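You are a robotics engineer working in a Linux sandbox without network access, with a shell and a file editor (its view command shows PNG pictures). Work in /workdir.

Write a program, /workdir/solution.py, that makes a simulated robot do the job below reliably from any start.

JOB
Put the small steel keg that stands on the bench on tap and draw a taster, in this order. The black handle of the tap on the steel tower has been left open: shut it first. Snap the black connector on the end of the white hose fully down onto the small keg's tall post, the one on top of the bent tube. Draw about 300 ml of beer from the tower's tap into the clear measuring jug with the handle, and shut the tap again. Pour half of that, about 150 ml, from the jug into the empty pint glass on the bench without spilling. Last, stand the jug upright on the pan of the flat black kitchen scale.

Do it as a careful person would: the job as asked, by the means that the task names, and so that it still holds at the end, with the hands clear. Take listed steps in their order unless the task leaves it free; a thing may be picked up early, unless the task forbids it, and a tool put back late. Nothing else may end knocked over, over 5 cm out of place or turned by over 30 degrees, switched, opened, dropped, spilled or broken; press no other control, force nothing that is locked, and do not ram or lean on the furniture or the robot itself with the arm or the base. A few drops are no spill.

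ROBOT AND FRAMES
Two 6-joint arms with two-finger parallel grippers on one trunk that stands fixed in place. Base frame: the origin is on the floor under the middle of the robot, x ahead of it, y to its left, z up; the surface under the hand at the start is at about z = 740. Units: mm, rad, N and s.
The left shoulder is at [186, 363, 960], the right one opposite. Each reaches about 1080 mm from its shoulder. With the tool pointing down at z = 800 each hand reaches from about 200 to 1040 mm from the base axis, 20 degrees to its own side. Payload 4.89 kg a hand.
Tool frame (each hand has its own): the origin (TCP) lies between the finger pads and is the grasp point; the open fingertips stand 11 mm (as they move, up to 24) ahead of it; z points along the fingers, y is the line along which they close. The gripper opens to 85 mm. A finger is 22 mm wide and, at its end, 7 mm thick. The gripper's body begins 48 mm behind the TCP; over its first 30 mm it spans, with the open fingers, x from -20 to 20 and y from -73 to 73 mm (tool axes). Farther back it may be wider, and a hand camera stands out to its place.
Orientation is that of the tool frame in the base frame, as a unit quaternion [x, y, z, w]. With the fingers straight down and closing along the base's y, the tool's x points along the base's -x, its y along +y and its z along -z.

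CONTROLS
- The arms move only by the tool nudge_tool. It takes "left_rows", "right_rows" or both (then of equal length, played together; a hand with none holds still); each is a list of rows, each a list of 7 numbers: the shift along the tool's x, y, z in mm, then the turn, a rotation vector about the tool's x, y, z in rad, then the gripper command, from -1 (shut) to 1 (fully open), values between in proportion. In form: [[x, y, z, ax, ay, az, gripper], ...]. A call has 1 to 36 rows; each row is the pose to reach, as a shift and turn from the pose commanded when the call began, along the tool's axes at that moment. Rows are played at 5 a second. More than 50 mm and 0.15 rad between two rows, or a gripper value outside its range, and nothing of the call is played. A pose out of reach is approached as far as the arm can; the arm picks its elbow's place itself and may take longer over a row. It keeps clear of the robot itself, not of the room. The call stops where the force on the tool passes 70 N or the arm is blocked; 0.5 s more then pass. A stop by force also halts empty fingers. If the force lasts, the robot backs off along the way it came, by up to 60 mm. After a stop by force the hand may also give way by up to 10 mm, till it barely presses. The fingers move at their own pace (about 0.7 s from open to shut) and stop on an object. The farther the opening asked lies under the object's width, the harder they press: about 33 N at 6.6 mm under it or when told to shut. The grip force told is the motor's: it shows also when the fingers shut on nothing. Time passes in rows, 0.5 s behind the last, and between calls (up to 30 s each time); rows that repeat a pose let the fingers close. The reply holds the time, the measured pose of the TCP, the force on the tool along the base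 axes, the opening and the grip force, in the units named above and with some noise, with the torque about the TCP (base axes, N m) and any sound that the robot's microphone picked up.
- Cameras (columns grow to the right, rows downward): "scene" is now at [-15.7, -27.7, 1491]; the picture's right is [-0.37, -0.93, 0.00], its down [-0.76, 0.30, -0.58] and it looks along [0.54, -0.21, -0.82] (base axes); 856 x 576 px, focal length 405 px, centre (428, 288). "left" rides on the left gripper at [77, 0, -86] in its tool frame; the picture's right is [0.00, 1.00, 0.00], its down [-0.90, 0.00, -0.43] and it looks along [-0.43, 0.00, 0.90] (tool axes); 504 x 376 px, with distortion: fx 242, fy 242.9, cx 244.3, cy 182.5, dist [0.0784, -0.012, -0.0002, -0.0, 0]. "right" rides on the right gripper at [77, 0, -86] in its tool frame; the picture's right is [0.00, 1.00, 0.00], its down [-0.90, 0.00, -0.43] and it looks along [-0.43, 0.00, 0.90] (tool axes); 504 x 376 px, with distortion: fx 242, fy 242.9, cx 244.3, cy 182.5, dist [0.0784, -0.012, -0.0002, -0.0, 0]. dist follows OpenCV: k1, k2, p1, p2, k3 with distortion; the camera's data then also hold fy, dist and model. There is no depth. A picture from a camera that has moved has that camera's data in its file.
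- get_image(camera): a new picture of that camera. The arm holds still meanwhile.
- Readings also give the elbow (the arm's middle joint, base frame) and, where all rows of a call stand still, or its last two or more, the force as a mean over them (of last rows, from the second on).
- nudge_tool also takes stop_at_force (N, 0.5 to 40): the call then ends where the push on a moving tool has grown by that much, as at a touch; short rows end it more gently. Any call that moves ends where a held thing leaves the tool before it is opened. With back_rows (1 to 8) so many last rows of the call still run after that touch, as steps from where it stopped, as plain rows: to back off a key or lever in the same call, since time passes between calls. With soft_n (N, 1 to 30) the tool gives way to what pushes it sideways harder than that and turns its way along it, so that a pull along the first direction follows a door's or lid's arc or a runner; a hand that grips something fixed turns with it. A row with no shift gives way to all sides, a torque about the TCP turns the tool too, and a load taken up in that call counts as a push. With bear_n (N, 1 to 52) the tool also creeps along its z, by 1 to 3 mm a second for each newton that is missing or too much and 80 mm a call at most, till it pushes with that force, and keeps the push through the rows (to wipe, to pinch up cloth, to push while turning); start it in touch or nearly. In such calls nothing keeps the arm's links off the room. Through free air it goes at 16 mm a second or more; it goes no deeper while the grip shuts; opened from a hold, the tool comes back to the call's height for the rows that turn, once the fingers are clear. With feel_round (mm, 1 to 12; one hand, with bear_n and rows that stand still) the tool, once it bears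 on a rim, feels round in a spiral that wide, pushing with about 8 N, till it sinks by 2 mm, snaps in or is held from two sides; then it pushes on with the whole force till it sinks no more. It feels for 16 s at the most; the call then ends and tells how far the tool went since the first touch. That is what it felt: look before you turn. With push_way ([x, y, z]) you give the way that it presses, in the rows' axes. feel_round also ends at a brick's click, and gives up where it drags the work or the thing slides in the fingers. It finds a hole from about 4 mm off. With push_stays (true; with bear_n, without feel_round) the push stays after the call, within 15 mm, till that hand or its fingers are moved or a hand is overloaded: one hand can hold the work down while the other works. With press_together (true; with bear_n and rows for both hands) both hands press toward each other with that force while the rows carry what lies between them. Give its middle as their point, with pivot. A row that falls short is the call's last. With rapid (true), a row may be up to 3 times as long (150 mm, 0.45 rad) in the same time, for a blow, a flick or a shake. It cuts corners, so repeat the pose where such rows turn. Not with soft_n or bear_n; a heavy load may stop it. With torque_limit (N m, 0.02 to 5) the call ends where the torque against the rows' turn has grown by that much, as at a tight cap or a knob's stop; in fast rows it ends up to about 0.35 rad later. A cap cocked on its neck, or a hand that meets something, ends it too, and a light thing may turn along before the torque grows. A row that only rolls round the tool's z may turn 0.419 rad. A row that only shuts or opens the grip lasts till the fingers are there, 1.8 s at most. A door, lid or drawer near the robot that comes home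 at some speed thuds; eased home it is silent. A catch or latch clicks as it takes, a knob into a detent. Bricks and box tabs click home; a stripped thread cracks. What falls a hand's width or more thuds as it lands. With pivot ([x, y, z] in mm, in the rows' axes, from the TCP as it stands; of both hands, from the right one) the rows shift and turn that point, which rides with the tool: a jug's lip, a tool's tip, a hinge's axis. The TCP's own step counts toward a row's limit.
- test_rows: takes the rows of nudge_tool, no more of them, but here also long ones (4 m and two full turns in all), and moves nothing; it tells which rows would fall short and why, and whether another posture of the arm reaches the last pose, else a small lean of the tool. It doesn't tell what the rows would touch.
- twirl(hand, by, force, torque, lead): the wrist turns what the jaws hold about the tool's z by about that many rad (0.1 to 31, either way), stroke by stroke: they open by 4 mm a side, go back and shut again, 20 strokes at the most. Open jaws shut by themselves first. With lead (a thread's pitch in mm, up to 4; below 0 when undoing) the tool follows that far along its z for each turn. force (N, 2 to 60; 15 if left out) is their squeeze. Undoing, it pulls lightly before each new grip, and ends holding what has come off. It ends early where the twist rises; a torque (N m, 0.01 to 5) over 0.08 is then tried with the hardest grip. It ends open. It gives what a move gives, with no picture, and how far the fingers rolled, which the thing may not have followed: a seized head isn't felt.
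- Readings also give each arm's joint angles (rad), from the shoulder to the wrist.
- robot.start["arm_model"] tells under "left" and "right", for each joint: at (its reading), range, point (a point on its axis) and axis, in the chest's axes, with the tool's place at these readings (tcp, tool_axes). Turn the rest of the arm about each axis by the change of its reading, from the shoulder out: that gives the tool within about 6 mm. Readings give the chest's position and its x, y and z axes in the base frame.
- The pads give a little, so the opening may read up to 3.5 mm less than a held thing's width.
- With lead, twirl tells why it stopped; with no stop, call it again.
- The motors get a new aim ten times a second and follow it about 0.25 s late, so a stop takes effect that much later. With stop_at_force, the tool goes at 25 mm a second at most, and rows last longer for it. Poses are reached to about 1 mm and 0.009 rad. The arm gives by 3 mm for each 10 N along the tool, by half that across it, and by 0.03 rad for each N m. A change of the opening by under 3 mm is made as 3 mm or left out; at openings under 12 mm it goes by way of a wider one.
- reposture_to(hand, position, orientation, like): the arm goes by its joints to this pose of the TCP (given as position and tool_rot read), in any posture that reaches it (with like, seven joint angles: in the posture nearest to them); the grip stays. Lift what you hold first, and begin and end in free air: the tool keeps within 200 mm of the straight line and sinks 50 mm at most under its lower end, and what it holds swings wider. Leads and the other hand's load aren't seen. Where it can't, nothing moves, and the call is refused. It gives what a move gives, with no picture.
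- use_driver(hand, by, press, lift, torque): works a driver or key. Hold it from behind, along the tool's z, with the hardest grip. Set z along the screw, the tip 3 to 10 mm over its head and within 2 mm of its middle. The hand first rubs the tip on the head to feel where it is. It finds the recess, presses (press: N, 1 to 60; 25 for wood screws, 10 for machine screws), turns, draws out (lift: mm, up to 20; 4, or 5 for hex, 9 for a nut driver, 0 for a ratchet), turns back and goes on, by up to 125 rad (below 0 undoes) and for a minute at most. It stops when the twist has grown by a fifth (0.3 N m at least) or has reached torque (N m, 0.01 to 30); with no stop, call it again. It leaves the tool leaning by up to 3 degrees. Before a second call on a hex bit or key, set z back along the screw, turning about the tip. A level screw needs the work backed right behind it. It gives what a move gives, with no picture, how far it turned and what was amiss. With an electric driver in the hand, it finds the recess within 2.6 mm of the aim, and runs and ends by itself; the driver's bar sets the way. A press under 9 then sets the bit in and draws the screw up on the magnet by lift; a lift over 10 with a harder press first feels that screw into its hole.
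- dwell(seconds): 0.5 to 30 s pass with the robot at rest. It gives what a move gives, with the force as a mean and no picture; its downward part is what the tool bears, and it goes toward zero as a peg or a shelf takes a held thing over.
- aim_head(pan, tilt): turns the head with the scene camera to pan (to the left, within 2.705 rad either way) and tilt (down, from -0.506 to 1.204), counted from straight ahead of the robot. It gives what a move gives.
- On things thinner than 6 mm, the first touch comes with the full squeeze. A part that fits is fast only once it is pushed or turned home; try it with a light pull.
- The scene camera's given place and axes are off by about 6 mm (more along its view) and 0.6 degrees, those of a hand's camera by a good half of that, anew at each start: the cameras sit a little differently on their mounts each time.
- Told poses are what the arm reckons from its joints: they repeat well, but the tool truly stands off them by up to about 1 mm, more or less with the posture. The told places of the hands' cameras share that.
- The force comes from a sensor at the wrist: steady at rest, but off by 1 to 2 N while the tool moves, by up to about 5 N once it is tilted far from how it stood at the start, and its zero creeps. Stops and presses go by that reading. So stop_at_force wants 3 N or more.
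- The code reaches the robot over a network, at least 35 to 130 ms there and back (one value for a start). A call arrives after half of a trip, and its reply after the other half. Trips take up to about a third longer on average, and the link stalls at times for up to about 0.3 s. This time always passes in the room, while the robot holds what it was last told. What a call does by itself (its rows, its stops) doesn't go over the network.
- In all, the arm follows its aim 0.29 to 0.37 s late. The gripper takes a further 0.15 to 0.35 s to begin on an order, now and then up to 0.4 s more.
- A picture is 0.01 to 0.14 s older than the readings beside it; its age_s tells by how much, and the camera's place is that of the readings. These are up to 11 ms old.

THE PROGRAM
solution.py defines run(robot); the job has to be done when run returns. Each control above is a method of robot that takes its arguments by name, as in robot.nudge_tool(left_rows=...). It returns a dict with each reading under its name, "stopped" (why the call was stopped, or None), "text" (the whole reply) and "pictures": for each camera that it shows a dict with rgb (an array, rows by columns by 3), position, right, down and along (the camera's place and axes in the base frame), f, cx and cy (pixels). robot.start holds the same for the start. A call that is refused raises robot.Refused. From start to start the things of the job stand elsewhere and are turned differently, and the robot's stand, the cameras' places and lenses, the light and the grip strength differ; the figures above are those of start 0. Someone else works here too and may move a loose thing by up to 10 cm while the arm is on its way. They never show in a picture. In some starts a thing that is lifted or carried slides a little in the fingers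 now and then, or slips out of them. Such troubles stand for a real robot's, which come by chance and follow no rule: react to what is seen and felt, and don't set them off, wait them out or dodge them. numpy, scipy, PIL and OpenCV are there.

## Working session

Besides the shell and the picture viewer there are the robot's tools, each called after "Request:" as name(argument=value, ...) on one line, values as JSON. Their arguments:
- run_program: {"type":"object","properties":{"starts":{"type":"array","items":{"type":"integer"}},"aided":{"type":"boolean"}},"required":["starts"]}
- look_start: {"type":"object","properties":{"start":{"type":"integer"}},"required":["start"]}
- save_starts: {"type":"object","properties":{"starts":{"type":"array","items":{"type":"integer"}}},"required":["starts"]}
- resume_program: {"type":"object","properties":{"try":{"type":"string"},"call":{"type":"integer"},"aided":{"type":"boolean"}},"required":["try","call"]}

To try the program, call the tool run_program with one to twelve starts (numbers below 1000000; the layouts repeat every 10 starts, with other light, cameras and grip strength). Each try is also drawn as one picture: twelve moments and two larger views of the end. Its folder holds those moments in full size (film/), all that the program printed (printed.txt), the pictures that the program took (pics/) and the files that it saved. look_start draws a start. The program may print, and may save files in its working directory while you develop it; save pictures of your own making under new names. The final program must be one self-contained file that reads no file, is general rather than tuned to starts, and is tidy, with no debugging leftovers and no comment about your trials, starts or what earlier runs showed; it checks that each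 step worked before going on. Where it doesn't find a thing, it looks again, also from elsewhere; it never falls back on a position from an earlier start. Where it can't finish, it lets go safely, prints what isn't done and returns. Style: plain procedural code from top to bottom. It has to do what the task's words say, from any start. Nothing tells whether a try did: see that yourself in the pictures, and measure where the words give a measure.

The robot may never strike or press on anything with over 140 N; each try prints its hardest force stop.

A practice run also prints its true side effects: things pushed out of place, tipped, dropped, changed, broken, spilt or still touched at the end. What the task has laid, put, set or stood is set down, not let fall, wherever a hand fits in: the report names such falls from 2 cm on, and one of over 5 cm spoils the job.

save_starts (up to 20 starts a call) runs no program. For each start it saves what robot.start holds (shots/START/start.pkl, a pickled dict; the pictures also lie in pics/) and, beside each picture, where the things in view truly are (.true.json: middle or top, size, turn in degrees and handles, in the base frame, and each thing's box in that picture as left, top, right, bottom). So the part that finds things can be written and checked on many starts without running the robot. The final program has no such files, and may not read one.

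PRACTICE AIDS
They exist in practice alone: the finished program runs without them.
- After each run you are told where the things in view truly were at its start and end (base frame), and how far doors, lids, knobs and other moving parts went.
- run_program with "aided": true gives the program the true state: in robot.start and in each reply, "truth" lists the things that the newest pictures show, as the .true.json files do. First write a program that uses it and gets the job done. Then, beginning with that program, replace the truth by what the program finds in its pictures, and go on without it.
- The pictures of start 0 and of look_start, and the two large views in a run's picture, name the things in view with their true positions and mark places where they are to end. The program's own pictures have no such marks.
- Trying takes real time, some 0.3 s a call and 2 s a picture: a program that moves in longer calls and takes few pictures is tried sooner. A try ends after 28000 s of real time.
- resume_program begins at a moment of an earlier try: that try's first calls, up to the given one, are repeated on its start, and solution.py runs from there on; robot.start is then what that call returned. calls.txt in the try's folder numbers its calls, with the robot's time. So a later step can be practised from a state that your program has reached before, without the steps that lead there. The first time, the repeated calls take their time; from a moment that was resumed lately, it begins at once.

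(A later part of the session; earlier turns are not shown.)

```bash
cd /workdir; wc -l solution.py src/*.py; cat src/a_motion.py
```

```text
  1597 solution.py
   280 src/a_motion.py
    24 src/b_look.py
   172 src/b_match.py
   124 src/b_models.py
   406 src/c_find.py
    72 src/c_stub.py
   563 src/d_steps.py
    11 src/e10.py
    28 src/e11.py
    22 src/e12.py
    27 src/e9.py
    36 src/e_run.py
    62 src/mock.py
    20 src/t1.py
    13 src/t2.py
    12 src/t3.py
    18 src/t4.py
    16 src/x_dbg.py
    36 src/x_jug.py
  3539 total
"""Puts the small keg on tap, draws 300 ml, pours half of it into the pint glass and stands the jug on the scale."""
import heapq
import itertools

import cv2
import numpy as np
from scipy.optimize import least_squares
from scipy.spatial.transform import Rotation

X, Y, Z = np.eye(3)
BENCH = 740.0

# The arms
SIDE = {'left': -1, 'right': 1}
ARM_BASE = {'left': np.array([60.0, 420, 960]), 'right': np.array([60.0, -420, 960])}
UPPER_ARM, FOREARM, WRIST_OFFSET, WRIST_LINK, TOOL_LENGTH = 425.0, 392.0, 134.0, 100.0, 242.0
JOINT_LOW = np.array([-2.9, -1.6, 0.25, -1.1, 0.2, -3.0])
JOINT_HIGH = np.array([2.9, 1.9, 2.82, 4.7, 2.9, 3.0])
HAND_BALLS = np.array([[0, 0, -110, 45], [0, 35, -60, 40], [0, -35, -60, 40], [0, 38, -15, 22], [0, -38, -15, 22],
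                       [0, 25, 8, 18], [0, -25, 8, 18], [80, 0, -92, 26], [60, 0, -120, 22]], float)
NECK, STAND = (-60, 0, 110, 0, 1580), (-20000, 0, 20175, 0, 800)
CAMERA_AT = np.array([77.0, 0, -86])
CLEAR_VIEW, FINGER_ROW = 0.16, 212
VIEW_DATA = ('rgb', 'position', 'right', 'down', 'along', 'f', 'fy', 'cx', 'cy', 'dist')
LOOKOUTS = ((330, 430, 1330, 0), (330, 160, 1360, 0), (480, 160, 1360, 0.35), (480, 430, 1360, 0.35))
BETWEEN_ARMS = np.array([260, 40, BENCH])

# The things: heights above the bench or their own foot, and sizes
TAP_HEIGHT, TAP_GRIP, SPOUT_AHEAD, TRAY_HEIGHT = 283.0, 78.0, 40.0, 18.0
TAP_OPEN, TAP_SHUT = 0.56, -0.045
KEG_RADIUS, KEG_HEIGHT, POST_HEIGHT = 113.0, 297.0, 470.0
PLUG_RADIUS, COLLAR, PLUG_DEPTH = 12.7, 10.0, 20.0
PLUG_BALLS = np.array([[15.0, 0, 12, 25], [-5, 0, 12, 16]])
JUG_HEIGHT, JUG_RADIUS, JUG_LIP, JUG_GRAMS = 145.0, 58.5, 71.0, 160.0
JUG_GRIP, JUG_SAG = np.array([79.0, 0, 113]), 0.035
JUG_HOVER, JUG_SLIDE = 20.0, 9.0
JUG_BALLS = np.array([[*(radius * np.array([np.cos(a), np.sin(a)])), z, 22] for a in np.arange(6) * np.pi / 3
                      for z, radius in ((15, 30), (70, 34), (125, 38))]
                     + [[-58, 0, 135, 14], [95, 0, 35, 16], [95, 0, 80, 16]])
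GLASS_HEIGHT, GLASS_RADIUS = 149.0, 39.7
PAN_HEIGHT, PAN_AHEAD = 18.0, 19.0

# The beer: ml to draw, the tap's ml a second, the seconds that opening and shutting add, the tilt that leaves half
TASTER, FLOW, TAP_LAG, HALF_TILT = 300.0, 46.7, 2.05, 68.3

readings = {}
aims = {}
grips = {}
loads = {}
mounts = {}
obstacles = {}
found = {}


# ---------------------------------------------------------------- geometry

def unit(v):
    return np.asarray(v, float) / np.linalg.norm(v)


def heading(angle):
    return np.array([np.cos(angle), np.sin(angle), 0])


def turn(axis, angle):
    return cv2.Rodrigues(unit(axis) * angle)[0]


def frame(z, x):
    """Axes with the given z, and with x as near to the given one as it can be."""
    z = unit(z)
    x = unit(x - z * (z @ x))
    return np.column_stack([x, np.cross(z, x), z])


def turn_between(first, second):
    return Rotation.from_matrix(first.T @ second).as_rotvec()


# ---------------------------------------------------------------- kinematics and clearance

def forward(hand, q):
    """The tool's place and axes at these joint angles, and the corners of the arm from the shoulder out."""
    out, across = heading(SIDE[hand] * q[0]), SIDE[hand] * heading(SIDE[hand] * q[0] + np.pi / 2)
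    pitch = q[1] + q[2] - q[3]
    link = np.cos(pitch) * out - np.sin(pitch) * Z
    z = np.cos(q[4]) * across - np.sin(q[4]) * (np.sin(pitch) * out + np.cos(pitch) * Z)
    elbow = ARM_BASE[hand] + UPPER_ARM * (np.sin(q[1]) * out + np.cos(q[1]) * Z)
    wrist = elbow + FOREARM * (np.sin(q[1] + q[2]) * out + np.cos(q[1] + q[2]) * Z)
    centre = wrist + WRIST_OFFSET * across + WRIST_LINK * link
    corners = [ARM_BASE[hand] + WRIST_OFFSET * across, elbow + WRIST_OFFSET * across, elbow, wrist,
               wrist + WRIST_OFFSET * across, centre]
    return centre + TOOL_LENGTH * z, frame(z, turn(z, SIDE[hand] * q[5]) @ -link), corners


def inverse(hand, place, axes):
    """The joint angles for a pose in the arm's usual posture, or None if it is out of reach."""
    side, z = SIDE[hand], axes[:, 2]
    centre = place - TOOL_LENGTH * z - ARM_BASE[hand]
    if np.hypot(*centre[:2]) <= WRIST_OFFSET:
        return None
    yaw = np.arctan2(centre[1], centre[0]) - side * np.arcsin(WRIST_OFFSET / np.hypot(*centre[:2]))
    out, across = heading(yaw), side * heading(yaw + np.pi / 2)
    pitch = np.arctan2(-z @ out, -z[2])
    link = np.cos(pitch) * out - np.sin(pitch) * Z
    wrist = centre - WRIST_LINK * link
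    fold = ((wrist @ out) ** 2 + wrist[2] ** 2 - UPPER_ARM ** 2 - FOREARM ** 2) / (2 * UPPER_ARM * FOREARM)
    if abs(fold) > 1:
        return None
    elbow = np.arccos(fold)
    shoulder = np.arctan2(wrist @ out, wrist[2]) - np.arctan2(FOREARM * np.sin(elbow), UPPER_ARM + FOREARM * fold)
    q = np.array([side * yaw, shoulder, elbow, (shoulder + elbow - pitch + 1.3) % (2 * np.pi) - 1.3,
                  np.arccos(np.clip(across @ z, -1, 1)),
                  side * np.arctan2(np.cross(axes[:, 0], link) @ z, -link @ axes[:, 0])])
    return q if np.all((q > JOINT_LOW) & (q < JOINT_HIGH)) else None


def joints(hand):
    return np.delete(np.array(readings[hand + '_joint angles'], float), 2)


def rod(start, end, radius, count):
    return np.column_stack([np.linspace(start, end, count), np.full(count, radius)])


def arm_balls(hand, q, load):
    """Balls (x, y, z, radius) that cover the upper arm, the forearm, and the wrist with the hand and its load."""
    place, axes, (shoulder, outer_elbow, elbow, wrist, knee, centre) = forward(hand, q)
    carried = HAND_BALLS if load is None else np.vstack([HAND_BALLS, load])
    far = np.vstack([rod(wrist, knee, 48, 3), rod(1.2 * knee - 0.2 * centre, centre, 46, 3),
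                     rod(centre - 20 * axes[:, 2], centre + 90 * axes[:, 2], 46, 3),
                     np.column_stack([place + carried[:, :3] @ axes.T, carried[:, 3]])])
    return rod(shoulder, outer_elbow, 62, 8), rod(elbow, wrist, 48, 8), far


def gap_between(first, second):
    apart = np.linalg.norm(first[:, None, :3] - second[None, :, :3], axis=2)
    return (apart - first[:, None, 3] - second[None, :, 3]).min()


def clearance(hand, q, load=None, ignore=()):
    """The least gap between the arm with its load and the bench, the known things on it and the robot itself."""
    if q is None:
        return -np.inf
    upper, fore, far = arm_balls(hand, q, load)
    other = 'left' if hand == 'right' else 'right'
    balls = np.vstack([fore, far])
    columns = [(*ARM_BASE[hand][:2], 75, 0, 1030), (*ARM_BASE[other][:2], 230, 0, 1060), NECK, STAND]
    columns = np.array(columns + [c for name in obstacles if name not in ignore for c in obstacles[name]])
    aside = np.linalg.norm(balls[:, None, :2] - columns[:, :2], axis=2) - columns[:, 2]
    above = np.maximum(balls[:, 2:3] - columns[:, 4], columns[:, 3] - balls[:, 2:3])
    outside = np.where((aside > 0) & (above > 0), np.hypot(aside, above), np.maximum(aside, above))
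    over_bench = np.inf if 'bench' in ignore else (balls[:, 2] - balls[:, 3]).min() - BENCH
    return min((outside - balls[:, 3:]).min(), over_bench, gap_between(far, upper), gap_between(far[9:], fore[:-1]),
               gap_between(balls, np.vstack(arm_balls(other, joints(other), None))) - 30)


# ---------------------------------------------------------------- motion

def note(reply):
    readings.update(reply)
    return reply


def pose(hand):
    return np.array(readings[hand + '_position'], float), Rotation.from_quat(readings[hand + '_tool_rot']).as_matrix()


def force(hand):
    return np.array(readings[hand + '_contact_force'], float)


def play(robot, hand, poses, **options):
    """Runs the tool through the poses, a row each where they are near enough. False if it was stopped on the way."""
    poses = [between for start, end in zip([aims[hand]] + poses, poses) for between in line(start, end, 48)]
    while poses:
        place, axes = aims[hand]
        rows = [[*(axes.T @ (p - place)), *turn_between(axes, r), grips[hand]] for p, r in poses[:36]]
        rows = rows[:next((k for k, row in enumerate(rows) if np.linalg.norm(row[3:6]) > 2.2), len(rows))]
        reply = note(robot.nudge_tool(**{hand + '_rows': np.array(rows).tolist()}, **options))
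        cut_short = bool(reply['stopped']) or 'out of reach' in reply['text']
        aims[hand] = pose(hand) if cut_short or 'bear_n' in options else poses[len(rows) - 1]
        if cut_short:
            return False
        poses = poses[len(rows):]
    return True


def line(start, end, step):
    """Poses from start to end on a straight line, at most step mm apart."""
    swing = turn_between(start[1], end[1])
    count = int(max(np.linalg.norm(end[0] - start[0]) / step, np.linalg.norm(swing) / min(0.13, step / 200))) + 1
    return [(start[0] + (end[0] - start[0]) * k / count, start[1] @ cv2.Rodrigues(swing * k / count)[0])
            for k in range(1, count + 1)]


def glide(robot, hand, place, axes=None, step=25, **options):
    end = (place, aims[hand][1] if axes is None else axes)
    return play(robot, hand, line(aims[hand], end, step) + [end], **options)


def set_grip(robot, hand, width):
    grips[hand] = width / 42.5 - 1
    play(robot, hand, [aims[hand]] * 4)


def joint_path(hand, corners, step):
    path = []
    for start, end in zip(corners, corners[1:]):
        places, axes = zip(*[forward(hand, q)[:2] for q in np.linspace(start, end, 9)])
        count = int(8 * max(np.linalg.norm(np.diff(places, axis=0), axis=1).max() / step,
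                            max(np.linalg.norm(turn_between(a, b)) for a, b in zip(axes, axes[1:])) / 0.11)) + 1
        path += list(np.linspace(start, end, count + 1)[1:])
    return path


def plan_route(hand, start, goal, step):
    """The shortest path in joint angles, direct or by a detour, that keeps clear of all that is known, or None."""
    def shifted(share, shift):
        place, axes, _ = forward(hand, start + (goal - start) * share)
        return inverse(hand, place + shift, axes)

    def length(via):
        places = [forward(hand, q)[0] for q in (start, *via, goal)]
        return np.linalg.norm(np.diff(places, axis=0), axis=1).sum() if via else 0

    def spare(q):
        gap, place = clearance(hand, q, loads.get(hand)), forward(hand, q)[0]
        if gap < min(8, *(room - 4 for _, room in ends)):
            return -np.inf
        return gap - min(35, *(room - 3 + 0.25 * np.linalg.norm(place - end) for end, room in ends))

    ends = [(forward(hand, q)[0], clearance(hand, q, loads.get(hand))) for q in (start, goal)]
    shifts = [np.array([ahead, aside, up]) for up in (0, 80, 160, 260, 380) for ahead, aside in
              ((0, 0), (90, 0), (-90, 0), (-170, 0), (-280, 0), (0, 130), (0, -130), (-130, 150), (-130, -150))]
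    shares = [[0.5], [0], [1], [0.25], [0.75], [0, 1], [0.25, 0.75]]
    detours = [[]] + [[shifted(share, shift) for share in some] for shift in shifts[1:] for some in shares]
    best, most = None, -np.inf
    for via in sorted((via for via in detours if all(q is not None for q in via)), key=length):
        path = joint_path(hand, [start, *via, goal], step)
        if all(spare(q) > most for q in path[2::3] + path[::3] + path[1::3]):
            best, most = path, min(map(spare, path))
            if most >= 0:
                break
    return best


def route_to(hand, place, axes, step):
    """Poses that take the tool through free air to this pose, or None if there is no clear way."""
    start, goal = inverse(hand, *aims[hand]), inverse(hand, place, axes)
    if clearance(hand, goal, loads.get(hand)) < -5:
        return None
    path = plan_route(hand, joints(hand) if start is None else start, goal, step)
    if path is None:
        return None
    return [forward(hand, q)[:2] for q in path]


def travel(robot, hand, place, axes, step=42):
    poses = route_to(hand, place, axes, step)
    return poses is not None and play(robot, hand, poses + poses[-1:])


def trim(robot, hand):
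    """Takes up what is left between the pose aimed at and the pose reached."""
    wanted, reached = aims[hand], pose(hand)
    aims[hand] = reached
    if np.linalg.norm(wanted[0] - reached[0]) < 15:
        glide(robot, hand, *wanted)


def park(robot, hand):
    return travel(robot, hand, np.array([330.0, -430 * SIDE[hand], 1330]), frame(-Z, -X))


def require(condition, trouble):
    if not condition:
        raise RuntimeError(trouble)
```

```bash
cd /workdir; cat src/d_steps.py
```

```text
# ---------------------------------------------------------------- the tap

def tap_pose(angle):
    pivot, axes = found['tap']
    lever = axes @ turn(-Y, angle)
    return pivot + TAP_GRIP * lever[:, 2], lever @ frame([np.cos(1.0), 0, -np.sin(1.0)], -Z)


def tap_swing(start, end):
    return [tap_pose(angle) for angle in np.linspace(start, end, 7)[1:]]


def reach_for_tap(robot, angle):
    place, axes = tap_pose(angle)
    grips['left'] = 0.3
    require(travel(robot, 'left', place - 75 * axes[:, 2], axes), 'there is no way to the tap')
    trim(robot, 'left')


def grip_tap(robot, angle):
    """Grips the handle, and corrects the tap's place by the sideways force. If it misses, the hand draws back."""
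    place, axes = tap_pose(angle)
    if glide(robot, 'left', place, stop_at_force=12):
        free = force('left')
        set_grip(robot, 'left', 0)
        if 12 < readings['left_width'] < 28:
            shift = np.clip((force('left') - free) @ axes[:, 1] / 6.7, -5, 5) * axes[:, 1]
            log('tap shift', shift, readings['left_width'])
            found['tap'] = found['tap'][0] + shift, found['tap'][1]
            return True
    show('left', 'TAP MISSED')
    let_go(robot, 'left')
    return False


def let_go(robot, hand):
    """Opens the fingers and draws the hand straight back."""
    set_grip(robot, hand, 55)
    place, axes = aims[hand]
    glide(robot, hand, place - 75 * axes[:, 2])


def shut_tap(robot, angle):
    for _ in range(5):
        if angle < 0.06:
            obstacles.pop('open handle', None)
            return
        reach_for_tap(robot, angle)
        if grip_tap(robot, angle):
            play(robot, 'left', tap_swing(angle, TAP_SHUT) + [tap_pose(TAP_SHUT)])
            show('left', 'shut')
            let_go(robot, 'left')
            angle = tap_angle(robot)
        else:
            angle = find_tap(robot)
    raise RuntimeError('the tap does not shut')


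def run_tap(robot, millilitres):
    """With the handle in the fingers: opens the tap, and shuts it when so much has run."""
    wide, rows = TAP_OPEN - 0.03, round((millilitres / FLOW - TAP_LAG) * 5)
    opened = play(robot, 'left', tap_swing(0, wide))
    t = readings['time_s']
    play(robot, 'left', [aims['left']] * rows + tap_swing(wide, TAP_SHUT) if opened else [tap_pose(TAP_SHUT)])
    log('flow time', readings['time_s'] - t)
    let_go(robot, 'left')
    shut_tap(robot, tap_angle(robot))
    return opened


# ---------------------------------------------------------------- the connector

def plug_pose(height, aside=(0, 0)):
    """The tool's pose that holds the connector's mouth this far above the post's tip."""
    (tip, axis), axes = found['post'], insert_axes()
    return tip + (height + COLLAR) * axis + axes[:, 1:] @ aside - axes @ found['grip'][:3], axes


def plug_grip_pose():
    figures = found['plug']
    return figures[:3] + 3 * heading(figures[3]) + 14 * Z, frame(-Z, heading(figures[3]))


def take_plug(robot):
    """Picks the connector off the bench by its collar, with the camera toward its top. False if that failed."""
    find_plug(robot)
    grips['right'] = 0.1
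    place, axes = plug_grip_pose()
    require(travel(robot, 'right', place + 55 * Z, axes), 'there is no way to the connector')
    trim(robot, 'right')
    if not plug_is_there(robot):
        return False
    place, axes = plug_grip_pose()
    glide(robot, 'right', place + 25 * Z, axes)
    if glide(robot, 'right', place + 2 * Z, step=8, stop_at_force=10):
        glide(robot, 'right', place - 10 * Z, step=1, stop_at_force=4)
    show('right', 'touch')
    if pose('right')[0][2] > place[2] + 6:
        return False
    glide(robot, 'right', pose('right')[0] + 3 * Z, axes)
    set_grip(robot, 'right', 0)
    collar = axes.T @ (found['plug'][:3] - pose('right')[0])
    found['grip'] = np.array([collar[0], 0, collar[2], 0, 0, np.pi - found['plug'][5]])
    log('grip', found['grip'])
    loads['right'] = PLUG_BALLS
    return glide(robot, 'right', aims['right'][0] + 35 * Z) and plug_is_held(robot)


def plug_is_held(robot):
    """Looks how the connector sits in the fingers now. False if it has gone or has slid too far to be pushed on."""
    figures = plug_in_hand(robot)
    if figures is None:
        return False
    found['grip'] = figures
    return figures[0] > -12 and figures[2] < 19


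def low_beside_keg():
    """The tool's pose with the connector upright, low over the place where it lay."""
    away = unit((found['plug'][:3] - found['keg']) * [1, 1, 0])
    return found['keg'] + max(240, (found['plug'][:3] - found['keg']) @ away) * away + 170 * Z, insert_axes()


def bring_plug(robot):
    """Stands the connector up while it is still low over the bench, then lifts it over the post."""
    return (travel(robot, 'right', *low_beside_keg()) and plug_is_held(robot)
            and travel(robot, 'right', *plug_pose(45)) and plug_is_held(robot))


def post_is_there(robot):
    view = picture(robot, 'right')
    keep('postheld', view)
    view.pop('opening')
    figures, fit = match([view], tip_model, post_figures(), [4, 4, 0, 0, 0], [1, 1, 0.3, 0, 0])
    log('postheld', figures, fit)
    return fit > 0.35


def seat_plug(robot):
    """Feels for the post with the connector's mouth and pushes it home. True once the snap is heard."""
    axis = found['post'][1]

    def depth():
        return (plug_pose(0)[0] - pose('right')[0]) @ axis

    if not post_is_there(robot):
        return False
    for aside in ((0, 0), (0, 0), (0, 3.5), (0, -3.5), (3, 0), (-3, 0)):
        glide(robot, 'right', *plug_pose(25, aside))
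        glide(robot, 'right', *plug_pose(4, aside), step=8)
        trim(robot, 'right')
        way = (aims['right'][1].T @ -axis).tolist()
        play(robot, 'right', [aims['right']] * 10, bear_n=10, feel_round=3, push_way=way)
        show('right', 'feel'); log('depth', depth())
        for push in (24, 30):
            if 'snap' not in readings['text'] and depth() > 4 and readings['right_width'] > 17:
                play(robot, 'right', [aims['right']] * 20, bear_n=push, push_way=way)
                show('right', 'push'); log('depth', depth())
        if 'snap' in readings['text']:
            return True
        glide(robot, 'right', aims['right'][0] + (depth() + 35) * axis, step=8)
        if not plug_is_held(robot):
            return False
    return False


def put_plug_back(robot):
    """Lays the connector, if it is still in the fingers, where it was taken from, and frees the hand."""
    if 'right' in loads and readings['right_width'] > 17:
        place, axes = plug_grip_pose()
        if aims['right'][0][2] > place[2] + 100:
            travel(robot, 'right', *low_beside_keg())
        if travel(robot, 'right', place + 45 * Z, axes):
            glide(robot, 'right', place - 5 * Z, step=4, stop_at_force=5)
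    loads.pop('right', None)
    let_go(robot, 'right')


def connect_keg(robot):
    for _ in range(5):
        if 'post' not in found:
            find_post(robot)
            require(park(robot, 'right'), 'the right arm cannot get out of the way')
        if take_plug(robot) and bring_plug(robot):
            if seat_plug(robot):
                break
            put_plug_back(robot)
            found.pop('post')
        else:
            put_plug_back(robot)
        show('right', 'AGAIN')
    else:
        raise RuntimeError('the connector does not go onto the post')
    (tip, axis), across = found['post'], aims['right'][1][:, 1]
    loads.pop('right')
    let_go(robot, 'right')
    hose = tip + 80 * across * np.cos(found['grip'][5])
    obstacles['post'][1:] = [(*(tip + 20 * axis)[:2], 25, 0, tip[2] + 45), (*hose[:2], 55, 0, tip[2] + 30)]
    depth = plug_depth(robot)
    log('seated depth', depth)
    require(depth is not None and depth > PLUG_DEPTH - 5, 'the connector does not sit on the post')
    park(robot, 'right')


# ---------------------------------------------------------------- handling the jug

def fresh_hold(side):
    """The tool's pose in the jug's frame: one finger inside the rim, the other outside the handle."""
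    return JUG_GRIP, frame(-Z, side * Y)


def hold_pose(foot, axes, hold):
    return foot + axes @ hold[0], axes @ hold[1]


def standing(foot, angle):
    return foot, turn(Z, angle)


def jug_load(hold):
    return np.column_stack([(JUG_BALLS[:, :3] - hold[0]) @ hold[1], JUG_BALLS[:, 3]])


def jug_pose(hand, tool=None):
    """The held jug's foot and axes, as the tool is now or at the given pose."""
    place, axes = tool or aims[hand]
    axes = axes @ found['hold'][1].T
    return place - axes @ found['hold'][0], axes


def jug_place(hand):
    foot, axes = jug_pose(hand)
    return foot, np.arctan2(axes[1, 0], axes[0, 0])


def hovering(foot, angle):
    """The jug's pose over this place, just clear of the bench, the drip tray and the scale."""
    (pivot, axes), scale = found['tap'], found['scale']
    gap = min(np.linalg.norm(np.maximum(np.abs((foot - middle) @ turned_to)[:2] - half, 0)) for middle, turned_to, half in
              ((pivot - 55 * axes[:, 0], axes, (68, 84)), (scale[:3], turn(Z, scale[3]), (110, 84))))
    return standing(np.array([*foot[:2], BENCH + np.interp(gap, [60, 90], [TRAY_HEIGHT + 16, JUG_HOVER])]), angle)


def room_for(hand, jug_poses, hold, ignore=()):
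    """The least gap while the hand holds the jug at these poses in turn."""
    path = [inverse(hand, *hold_pose(foot, axes, hold)) for foot, axes in jug_poses]
    if any(q is None for q in path) or (len(path) > 1 and np.abs(np.diff(path, axis=0)).max() > 0.5):
        return -np.inf
    return min(clearance(hand, q, jug_load(hold), ('jug', 'bench', *ignore)) for q in path)


def low_way(hand, foot, angle):
    """Poses that take the held jug to this place just clear of the bench, round what stands on it; or None."""
    (here, now), hold = jug_place(hand), found['hold']
    stride, steps = np.array([25, 25, np.pi / 12]), list(itertools.product((-1, 0, 1), repeat=3))
    goal, start = np.array([*foot[:2], angle]), np.array([*here[:2], now])
    first = np.round((start - goal) / stride).astype(int)
    least = min(10, *(room_for(hand, [hovering(*end)], hold) - 6 for end in ((here, now), (foot, angle))))
    frontier, seen = [(0, 0, (first[0], first[1], first[2] % 24), [], joints(hand))], set()
    while frontier and least > -20:
        _, cost, cell, way, before = heapq.heappop(frontier)
        if cell in seen:
            continue
        x, y, way_round = goal + stride * cell if way else start
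        place, axes = hovering(np.array([x, y, BENCH]), way_round)
        q = inverse(hand, *hold_pose(place, axes, hold))
        if q is not None and np.abs(q - before).max() > 0.7:
            continue
        seen.add(cell)
        room = clearance(hand, q, loads[hand], ['bench'])
        if room < least:
            continue
        way = way + [(x, y, way_round)]
        if cell == (0, 0, 0):
            return eased([*way, goal])
        bare = np.linalg.norm(found['spots'][:, :2] - place[:2], axis=1).min()
        cost += 2 * max(0, 35 - room) + np.clip(bare - 15, 0, 60)
        for step in steps:
            to = (cell[0] + step[0], cell[1] + step[1], (cell[2] + step[2]) % 24)
            if to not in seen:
                spent = cost + np.linalg.norm(np.multiply(step, [25, 25, 15]))
                left = np.linalg.norm([25 * to[0], 25 * to[1], 15 * min(to[2], 24 - to[2])])
                heapq.heappush(frontier, (spent + 1.5 * left, spent, to, way, q.tolist()))
    return None


def eased(way):
    """Hovering poses, a short row apart, along these places (x, y, heading) with the corners taken off."""
    way = np.array(way)
    way[:, 2] = np.unwrap(way[:, 2])
    way[1:-1] = (way[:-2] + 2 * way[1:-1] + way[2:]) / 4
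    along = np.cumsum([0, *np.linalg.norm(np.diff(way, axis=0) * [1, 1, 150], axis=1)])
    rows = np.linspace(0, along[-1], int(along[-1] / 16) + 2)[1:]
    return [hovering(np.array([x, y, BENCH]), angle) for x, y, angle in zip(*[np.interp(rows, along, v) for v in way.T])]


def air_way(hand, foot, axes):
    """Poses that take the held jug through free air to this pose, or None."""
    route = route_to(hand, *hold_pose(foot, axes, found['hold']), 30)
    return route and [jug_pose(hand, tool) for tool in route]


def over_jug(foot, angle, side):
    return hold_pose(*standing(foot + 80 * Z + 25 * heading(angle), angle), fresh_hold(side))


def room_to_grip(hand, foot, angle, side):
    return min(clearance(hand, inverse(hand, *tool), None, ['jug'])
               for tool in (over_jug(foot, angle, side), hold_pose(*standing(foot, angle), fresh_hold(side))))


def grams_borne(robot, hand):
    return -note(robot.dwell(seconds=1.0))[hand + '_mean force'][2] / 0.00981


def take_jug(robot, hand, onward=lambda hold: 40):
    """Grips the jug from the side with most room, here and onward, and lifts it. False if it is not held well."""
    grips[hand] = 0.75
    find_jug(robot, hand)
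    foot, angle = found['jug']
    here = {side: room_to_grip(hand, foot, angle, side) for side in (1, -1)}
    log('here', here, 'onward', [onward(fresh_hold(side)) for side in (1, -1)])
    sides = sorted(here, key=lambda side: -min(2 * here[side], onward(fresh_hold(side))) - 0.01 * here[side])
    found['side'] = next((side for side in sides if here[side] > 0 and travel(robot, hand, *over_jug(foot, angle, side))), 0)
    require(found['side'], 'there is no way to the jug')
    trim(robot, hand)
    if not jug_is_there(robot, hand):
        return False
    found['hold'] = fresh_hold(found['side'])
    place, axes = hold_pose(*standing(*found['jug']), found['hold'])
    glide(robot, hand, place + 60 * Z, axes)
    empty = grams_borne(robot, hand)
    if glide(robot, hand, place, step=15, stop_at_force=8):
        set_grip(robot, hand, 0)
    if not 42 < readings[hand + '_width'] < 56:
        show(hand, 'MISSED')
        set_grip(robot, hand, 75)
        glide(robot, hand, place + 80 * Z)
        return False
    obstacles.pop('jug')
    loads[hand] = jug_load(found['hold'])
    found['spots'] = np.vstack([found['spots'], found['jug'][0]])
    if not carry(robot, hand, line(jug_pose(hand), hovering(*found['jug']), 8)):
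        return False
    found['contents'] = grams_borne(robot, hand) - empty - JUG_GRAMS
    log('contents', found['contents'])
    return True


def carry(robot, hand, jug_poses):
    """Moves the jug in short legs with a look at it after each. False once it has slid too far or has gone."""
    if jug_poses is None:
        return False
    highest = max(JUG_GRIP[2] + JUG_SLIDE, found['hold'][0][2] + 4)
    for leg in np.array_split(np.arange(len(jug_poses)), -(-len(jug_poses) // 7)):
        went = play(robot, hand, [hold_pose(*jug_poses[k], found['hold']) for k in leg])
        hold = jug_in_hand(robot, hand)
        if not went: show(hand, 'CARRYSTOP')
        if hold is None:
            return False
        found['hold'], loads[hand] = hold, jug_load(hold)
        if not went or hold[0][2] > highest:
            return False
    return True


def convey(robot, hand, foot, angle):
    """Takes the jug to just over this place. It keeps low, so that a slip does no harm, wherever there is a way."""
    if jug_place(hand)[0][2] > BENCH + 60:
        below = free_spot(hand, *jug_place(hand), hand)
        if not carry(robot, hand, air_way(hand, *standing(below[0] + 35 * Z, below[1]))):
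            return False
    way = low_way(hand, foot, angle)
    log('convey', foot, np.degrees(angle), way and len(way))
    return carry(robot, hand, way or air_way(hand, *hovering(foot, angle)))


def release_jug(robot, hand, foot, angle):
    set_grip(robot, hand, 72)
    loads.pop(hand)
    glide(robot, hand, aims[hand][0] + 60 * Z)
    mark_jug(foot, angle)


def lower_jug(robot, hand, foot, angle):
    """Sets the jug down from just above this place, by touch, and takes the hand off it. False if nothing bears it."""
    place, axes = hold_pose(*standing(foot, angle), found['hold'])
    if glide(robot, hand, place + 8 * Z, axes, step=5, stop_at_force=7):
        if glide(robot, hand, place - 20 * Z, step=2, stop_at_force=7) and readings[hand + '_width'] > 35:
            show(hand, 'NO TOUCH')
            glide(robot, hand, place + 30 * Z)
            return False
    show(hand, 'set')
    release_jug(robot, hand, foot, angle)
    return True


def free_spot(hand, near, angle, taker):
    """The nearest bare place, and heading, where the hand can stand the jug and the taker can grip it."""
    spots = found['spots']
    for foot in spots[np.argsort(np.linalg.norm((spots - near)[:, :2], axis=1))]:
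        for swung in angle + np.array([0, 0.5, -0.5, 1, -1, 1.6, -1.6, 2.3, -2.3]):
            if (room_for(hand, [hovering(foot, swung)], found['hold']) > 18
                    and max(room_to_grip(taker, foot, swung, side) for side in (1, -1)) > 18):
                return foot, swung
    raise RuntimeError('there is no free place for the jug')


def stand_jug(robot, hand, foot, angle):
    return convey(robot, hand, foot, angle) and lower_jug(robot, hand, foot, angle)


def rest_jug(robot, hand):
    """Frees the hand: stands the jug on the nearest free place or, if it has left the grip, draws back from it."""
    for _ in range(6):
        if hand not in loads:
            return
        if readings[hand + '_width'] > 35:
            stand_jug(robot, hand, *free_spot(hand, *jug_place(hand), hand))
            log('rested', *found['jug'])
        else:
            show(hand, 'GONE')
            foot, angle = jug_place(hand)
            release_jug(robot, hand, np.array([*foot[:2], BENCH]), angle)
    require(hand not in loads, 'the jug cannot be set down')


# ---------------------------------------------------------------- drawing and pouring

def under_tap(angle, out=0):
    """The jug's foot with the spout over its far half, or drawn out from there by its handle."""
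    pivot, axes = found['tap']
    return (pivot - SPOUT_AHEAD * axes[:, 0]) * [1, 1, 0] + (22 + out) * heading(angle) + (BENCH + TRAY_HEIGHT) * Z


def tray_heading():
    """The heading of the jug's handle that leaves most room to push the jug under the spout and to take it out."""
    def room(angle):
        way = [standing(under_tap(angle, out) + 16 * Z, angle) for out in (0, 50, 100)]
        return min(room_for('left', way, found['hold'], ['spout', 'tap']), room_for('left', way[2:], found['hold']))

    return max(tap_yaw() + np.radians(np.arange(100, 230, 10)), key=room)


def jug_to_tray(robot):
    for _ in range(8):
        if take_jug(robot, 'left'):
            angle = tray_heading()
            if stand_jug(robot, 'left', under_tap(angle), angle):
                glide(robot, 'left', *over_jug(*found['jug'], found['side']))
                if jug_is_there(robot, 'left'):
                    return
        rest_jug(robot, 'left')
    raise RuntimeError('the jug does not stand under the tap')


def draw_beer(robot):
    find_glass(robot)
    jug_to_tray(robot)
    for attempt in range(5):
        foot = found['jug'][0]
        reach_for_tap(robot, 0)
        if attempt < 1 and not rim_is_there(robot, JUG_RADIUS, foot + (JUG_HEIGHT - 1.5) * Z, 0.08):
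            find_jug(robot, 'left')
            if np.linalg.norm(found['jug'][0] - foot) > 10:
                jug_to_tray(robot)
        elif grip_tap(robot, 0) and run_tap(robot, TASTER):
            return
        else:
            shut_tap(robot, find_tap(robot))
    raise RuntimeError('the tap does not open')


def pour_pose(angle, tilt):
    """The jug's pose, its handle along angle, tilted by so many degrees with its lip at the glass."""
    axes = turn(Z, angle) @ turn(Y, -np.radians(tilt))
    back = np.interp(tilt, [0, 20, 40, 52, 62, 90], [-10, 10, 20, 14, 12, 10])
    rise = np.interp(tilt, [0, 20, 40, 52, 62, 90], [196, 131, 63, 37, 29, 25])
    return found['glass'] + back * heading(angle) + rise * Z - axes @ [-JUG_LIP, 0, JUG_HEIGHT], axes


def pour_heading(hold):
    """The room for the pour, and the heading of the jug's handle that gives it."""
    rooms = {angle: room_for('left', [pour_pose(angle, tilt) for tilt in range(0, 80, 7)], hold, ['glass'])
             for angle in np.radians(np.arange(0, 360, 10))}
    angle = max(rooms, key=lambda a: min(rooms[a], 50) + 3 * np.cos(a - found['jug'][1]))
    return rooms[angle], angle


def glass_is_there(robot, angle):
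    """Holds the jug aside, near where the pour begins, so that the hand's camera sees the glass past it."""
    start, looks = inverse('left', *hold_pose(*pour_pose(angle, 0), found['hold'])), []
    for height in (190, 270):
        for swing in np.arange(24) * np.pi / 12:
            axes = turn(Z, swing) @ found['hold'][1]
            place = found['glass'] - axes @ [CAMERA_AT[0] + 10, 25 * found['side'], height]
            q = inverse('left', place, axes)
            if clearance('left', q, loads['left']) > 30:
                looks.append((np.abs(q - start).sum() + height / 100, jug_pose('left', (place, axes))))
    return (bool(looks) and carry(robot, 'left', air_way('left', *min(looks, key=lambda look: look[0])[1]))
            and rim_is_there(robot, GLASS_RADIUS, found['glass'], 0.2))


def pour(robot, angle):
    """Tilts the jug over the glass until only half of the taster can stay in it. False if that was broken off."""
    tilt, done, before = 0, False, grams_borne(robot, 'left')
    for goal in (25, 50, 56, 60, 63, 66, HALF_TILT):
        tilts, tilt = np.linspace(tilt, goal, 6)[1:], goal
        if not carry(robot, 'left', [pour_pose(angle, each) for each in tilts]):
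            break
    else:
        note(robot.dwell(seconds=8))
        done = True
    tilts = np.linspace(tilt, 0, int(tilt / 4) + 2)[1:]
    play(robot, 'left', [hold_pose(*pour_pose(angle, each), found['hold']) for each in tilts])
    found['poured'] = found.get('poured', 0) + before - grams_borne(robot, 'left')
    log('poured', found['poured'])
    return done


def pour_half(robot):
    for attempt in range(8):
        find_glass(robot)
        if take_jug(robot, 'left', lambda hold: pour_heading(hold)[0]):
            require('poured' in found or found['contents'] > TASTER / 2, 'the jug is too light to hold the taster')
            room, angle = pour_heading(found['hold'])
            log('pour heading', np.degrees(angle), room)
            require(room > 0, 'there is no room to pour')
            start = pour_pose(angle, 0)
            if (convey(robot, 'left', *free_spot('left', start[0] + 60 * heading(angle), angle, 'left'))
                    and (attempt > 2 or glass_is_there(robot, angle))
                    and carry(robot, 'left', air_way('left', *start)) and pour(robot, angle)):
                return
        rest_jug(robot, 'left')
    raise RuntimeError('the pour was broken off too often')


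def hand_over_jug(robot):
    """The left hand stands the jug where the right one can take it."""
    for _ in range(8):
        if ('left' in loads or take_jug(robot, 'left')) and stand_jug(
                robot, 'left', *free_spot('left', BETWEEN_ARMS, jug_place('left')[1], 'right')):
            require(park(robot, 'left'), 'the left arm cannot get out of the way')
            return
        rest_jug(robot, 'left')
    raise RuntimeError('the jug does not get to the right hand')


def jug_to_scale(robot):
    hand_over_jug(robot)
    for _ in range(8):
        find_scale(robot)
        if take_jug(robot, 'right'):
            pan, now = pan_centre(), found['jug'][1]
            angle = max(np.arange(24) * np.pi / 12, key=lambda a: 3 * np.cos(a - now) + min(
                40, room_for('right', [hovering(pan, a)], found['hold'])))
            if (convey(robot, 'right', pan, angle) and scale_is_there(robot)
                    and lower_jug(robot, 'right', pan, angle) and jug_is_on_scale(robot)):
                return
        rest_jug(robot, 'right')
    raise RuntimeError('the jug is not on the scale')
```

```bash
cd /workdir; cat src/e_run.py src/x_dbg.py
```

```text
# ---------------------------------------------------------------- the job

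def first_shut_tap(robot):
    shut_tap(robot, find_tap(robot))
    park(robot, 'left')


def clear_hand(robot, hand):
    """Sets down what the hand still holds, and takes it out of the way."""
    try:
        if loads.get(hand) is PLUG_BALLS:
            put_plug_back(robot)
        rest_jug(robot, hand)
        park(robot, hand)
    except (RuntimeError, robot.Refused) as trouble:
        print('The %s hand is not clear: %s.' % (hand, trouble))


def run(robot):
    note(robot.start)
    for hand in SIDE:
        aims[hand], grips[hand] = pose(hand), 1.0
    steps = [('look over the bench', survey), ('shut the tap', first_shut_tap), ('connect the keg', connect_keg),
             ('draw the taster', draw_beer), ('pour half into the glass', pour_half),
             ('stand the jug on the scale', jug_to_scale)]
    try:
        require(park(robot, 'left') and park(robot, 'right'), 'the arms cannot get out of the way')
        while steps:
            steps[0][1](robot)
            steps.pop(0)
        display(robot)
    except (RuntimeError, robot.Refused) as trouble:
        print('Stopped: %s. Not done: %s.' % (trouble, '; '.join(name for name, _ in steps)))
        show('left'); show('right')
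    for hand in SIDE:
        clear_hand(robot, hand)
import pickle,time
np.set_printoptions(precision=2,suppress=True,linewidth=250)
DATA=[]; LAST={}
np.set_printoptions(legacy='1.25')
def log(*a): print('%.0f'%readings['time_s'],*[round(float(x),2) if isinstance(x,(float,np.floating)) else x for x in a],file=open('log.txt','a'))
def show(h,tag=''):
    r=readings; log(tag,'p',r[h+'_position'],'F',r[h+'_contact_force'],'w',r[h+'_width'],(r['stopped'] or '')[11:330 if tag in('feel','push') else 60].replace('the force on the tool',''),[l for l in r['text'].split('\n') if l.startswith('heard') or 'reach' in l] or '')
def things():
    T=LAST.get('truth',[]); T=T['things'] if isinstance(T,dict) else T
    return {t['name']:t for t in T}
def keep(tag,pic):
    n=len(DATA); cv2.imwrite('d%03d.png'%n,pic['rgb'][...,::-1])
    DATA.append(dict(tag=tag,pic={k:v for k,v in pic.items() if k!='rgb' and isinstance(k,str)},truth=things(),r={k:v for k,v in readings.items() if k not in('pictures','truth','text','arm_model')},found=pickle.loads(pickle.dumps({k:v for k,v in found.items() if k not in('views','spots')})),mounts=dict(mounts)))
    pickle.dump(DATA,open('data.pkl','wb'))
def display(robot):
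    for v in look_at(robot,'right',pan_centre()-90*X,300,[0,0.5,-0.5],1.5): keep('display',v)
```

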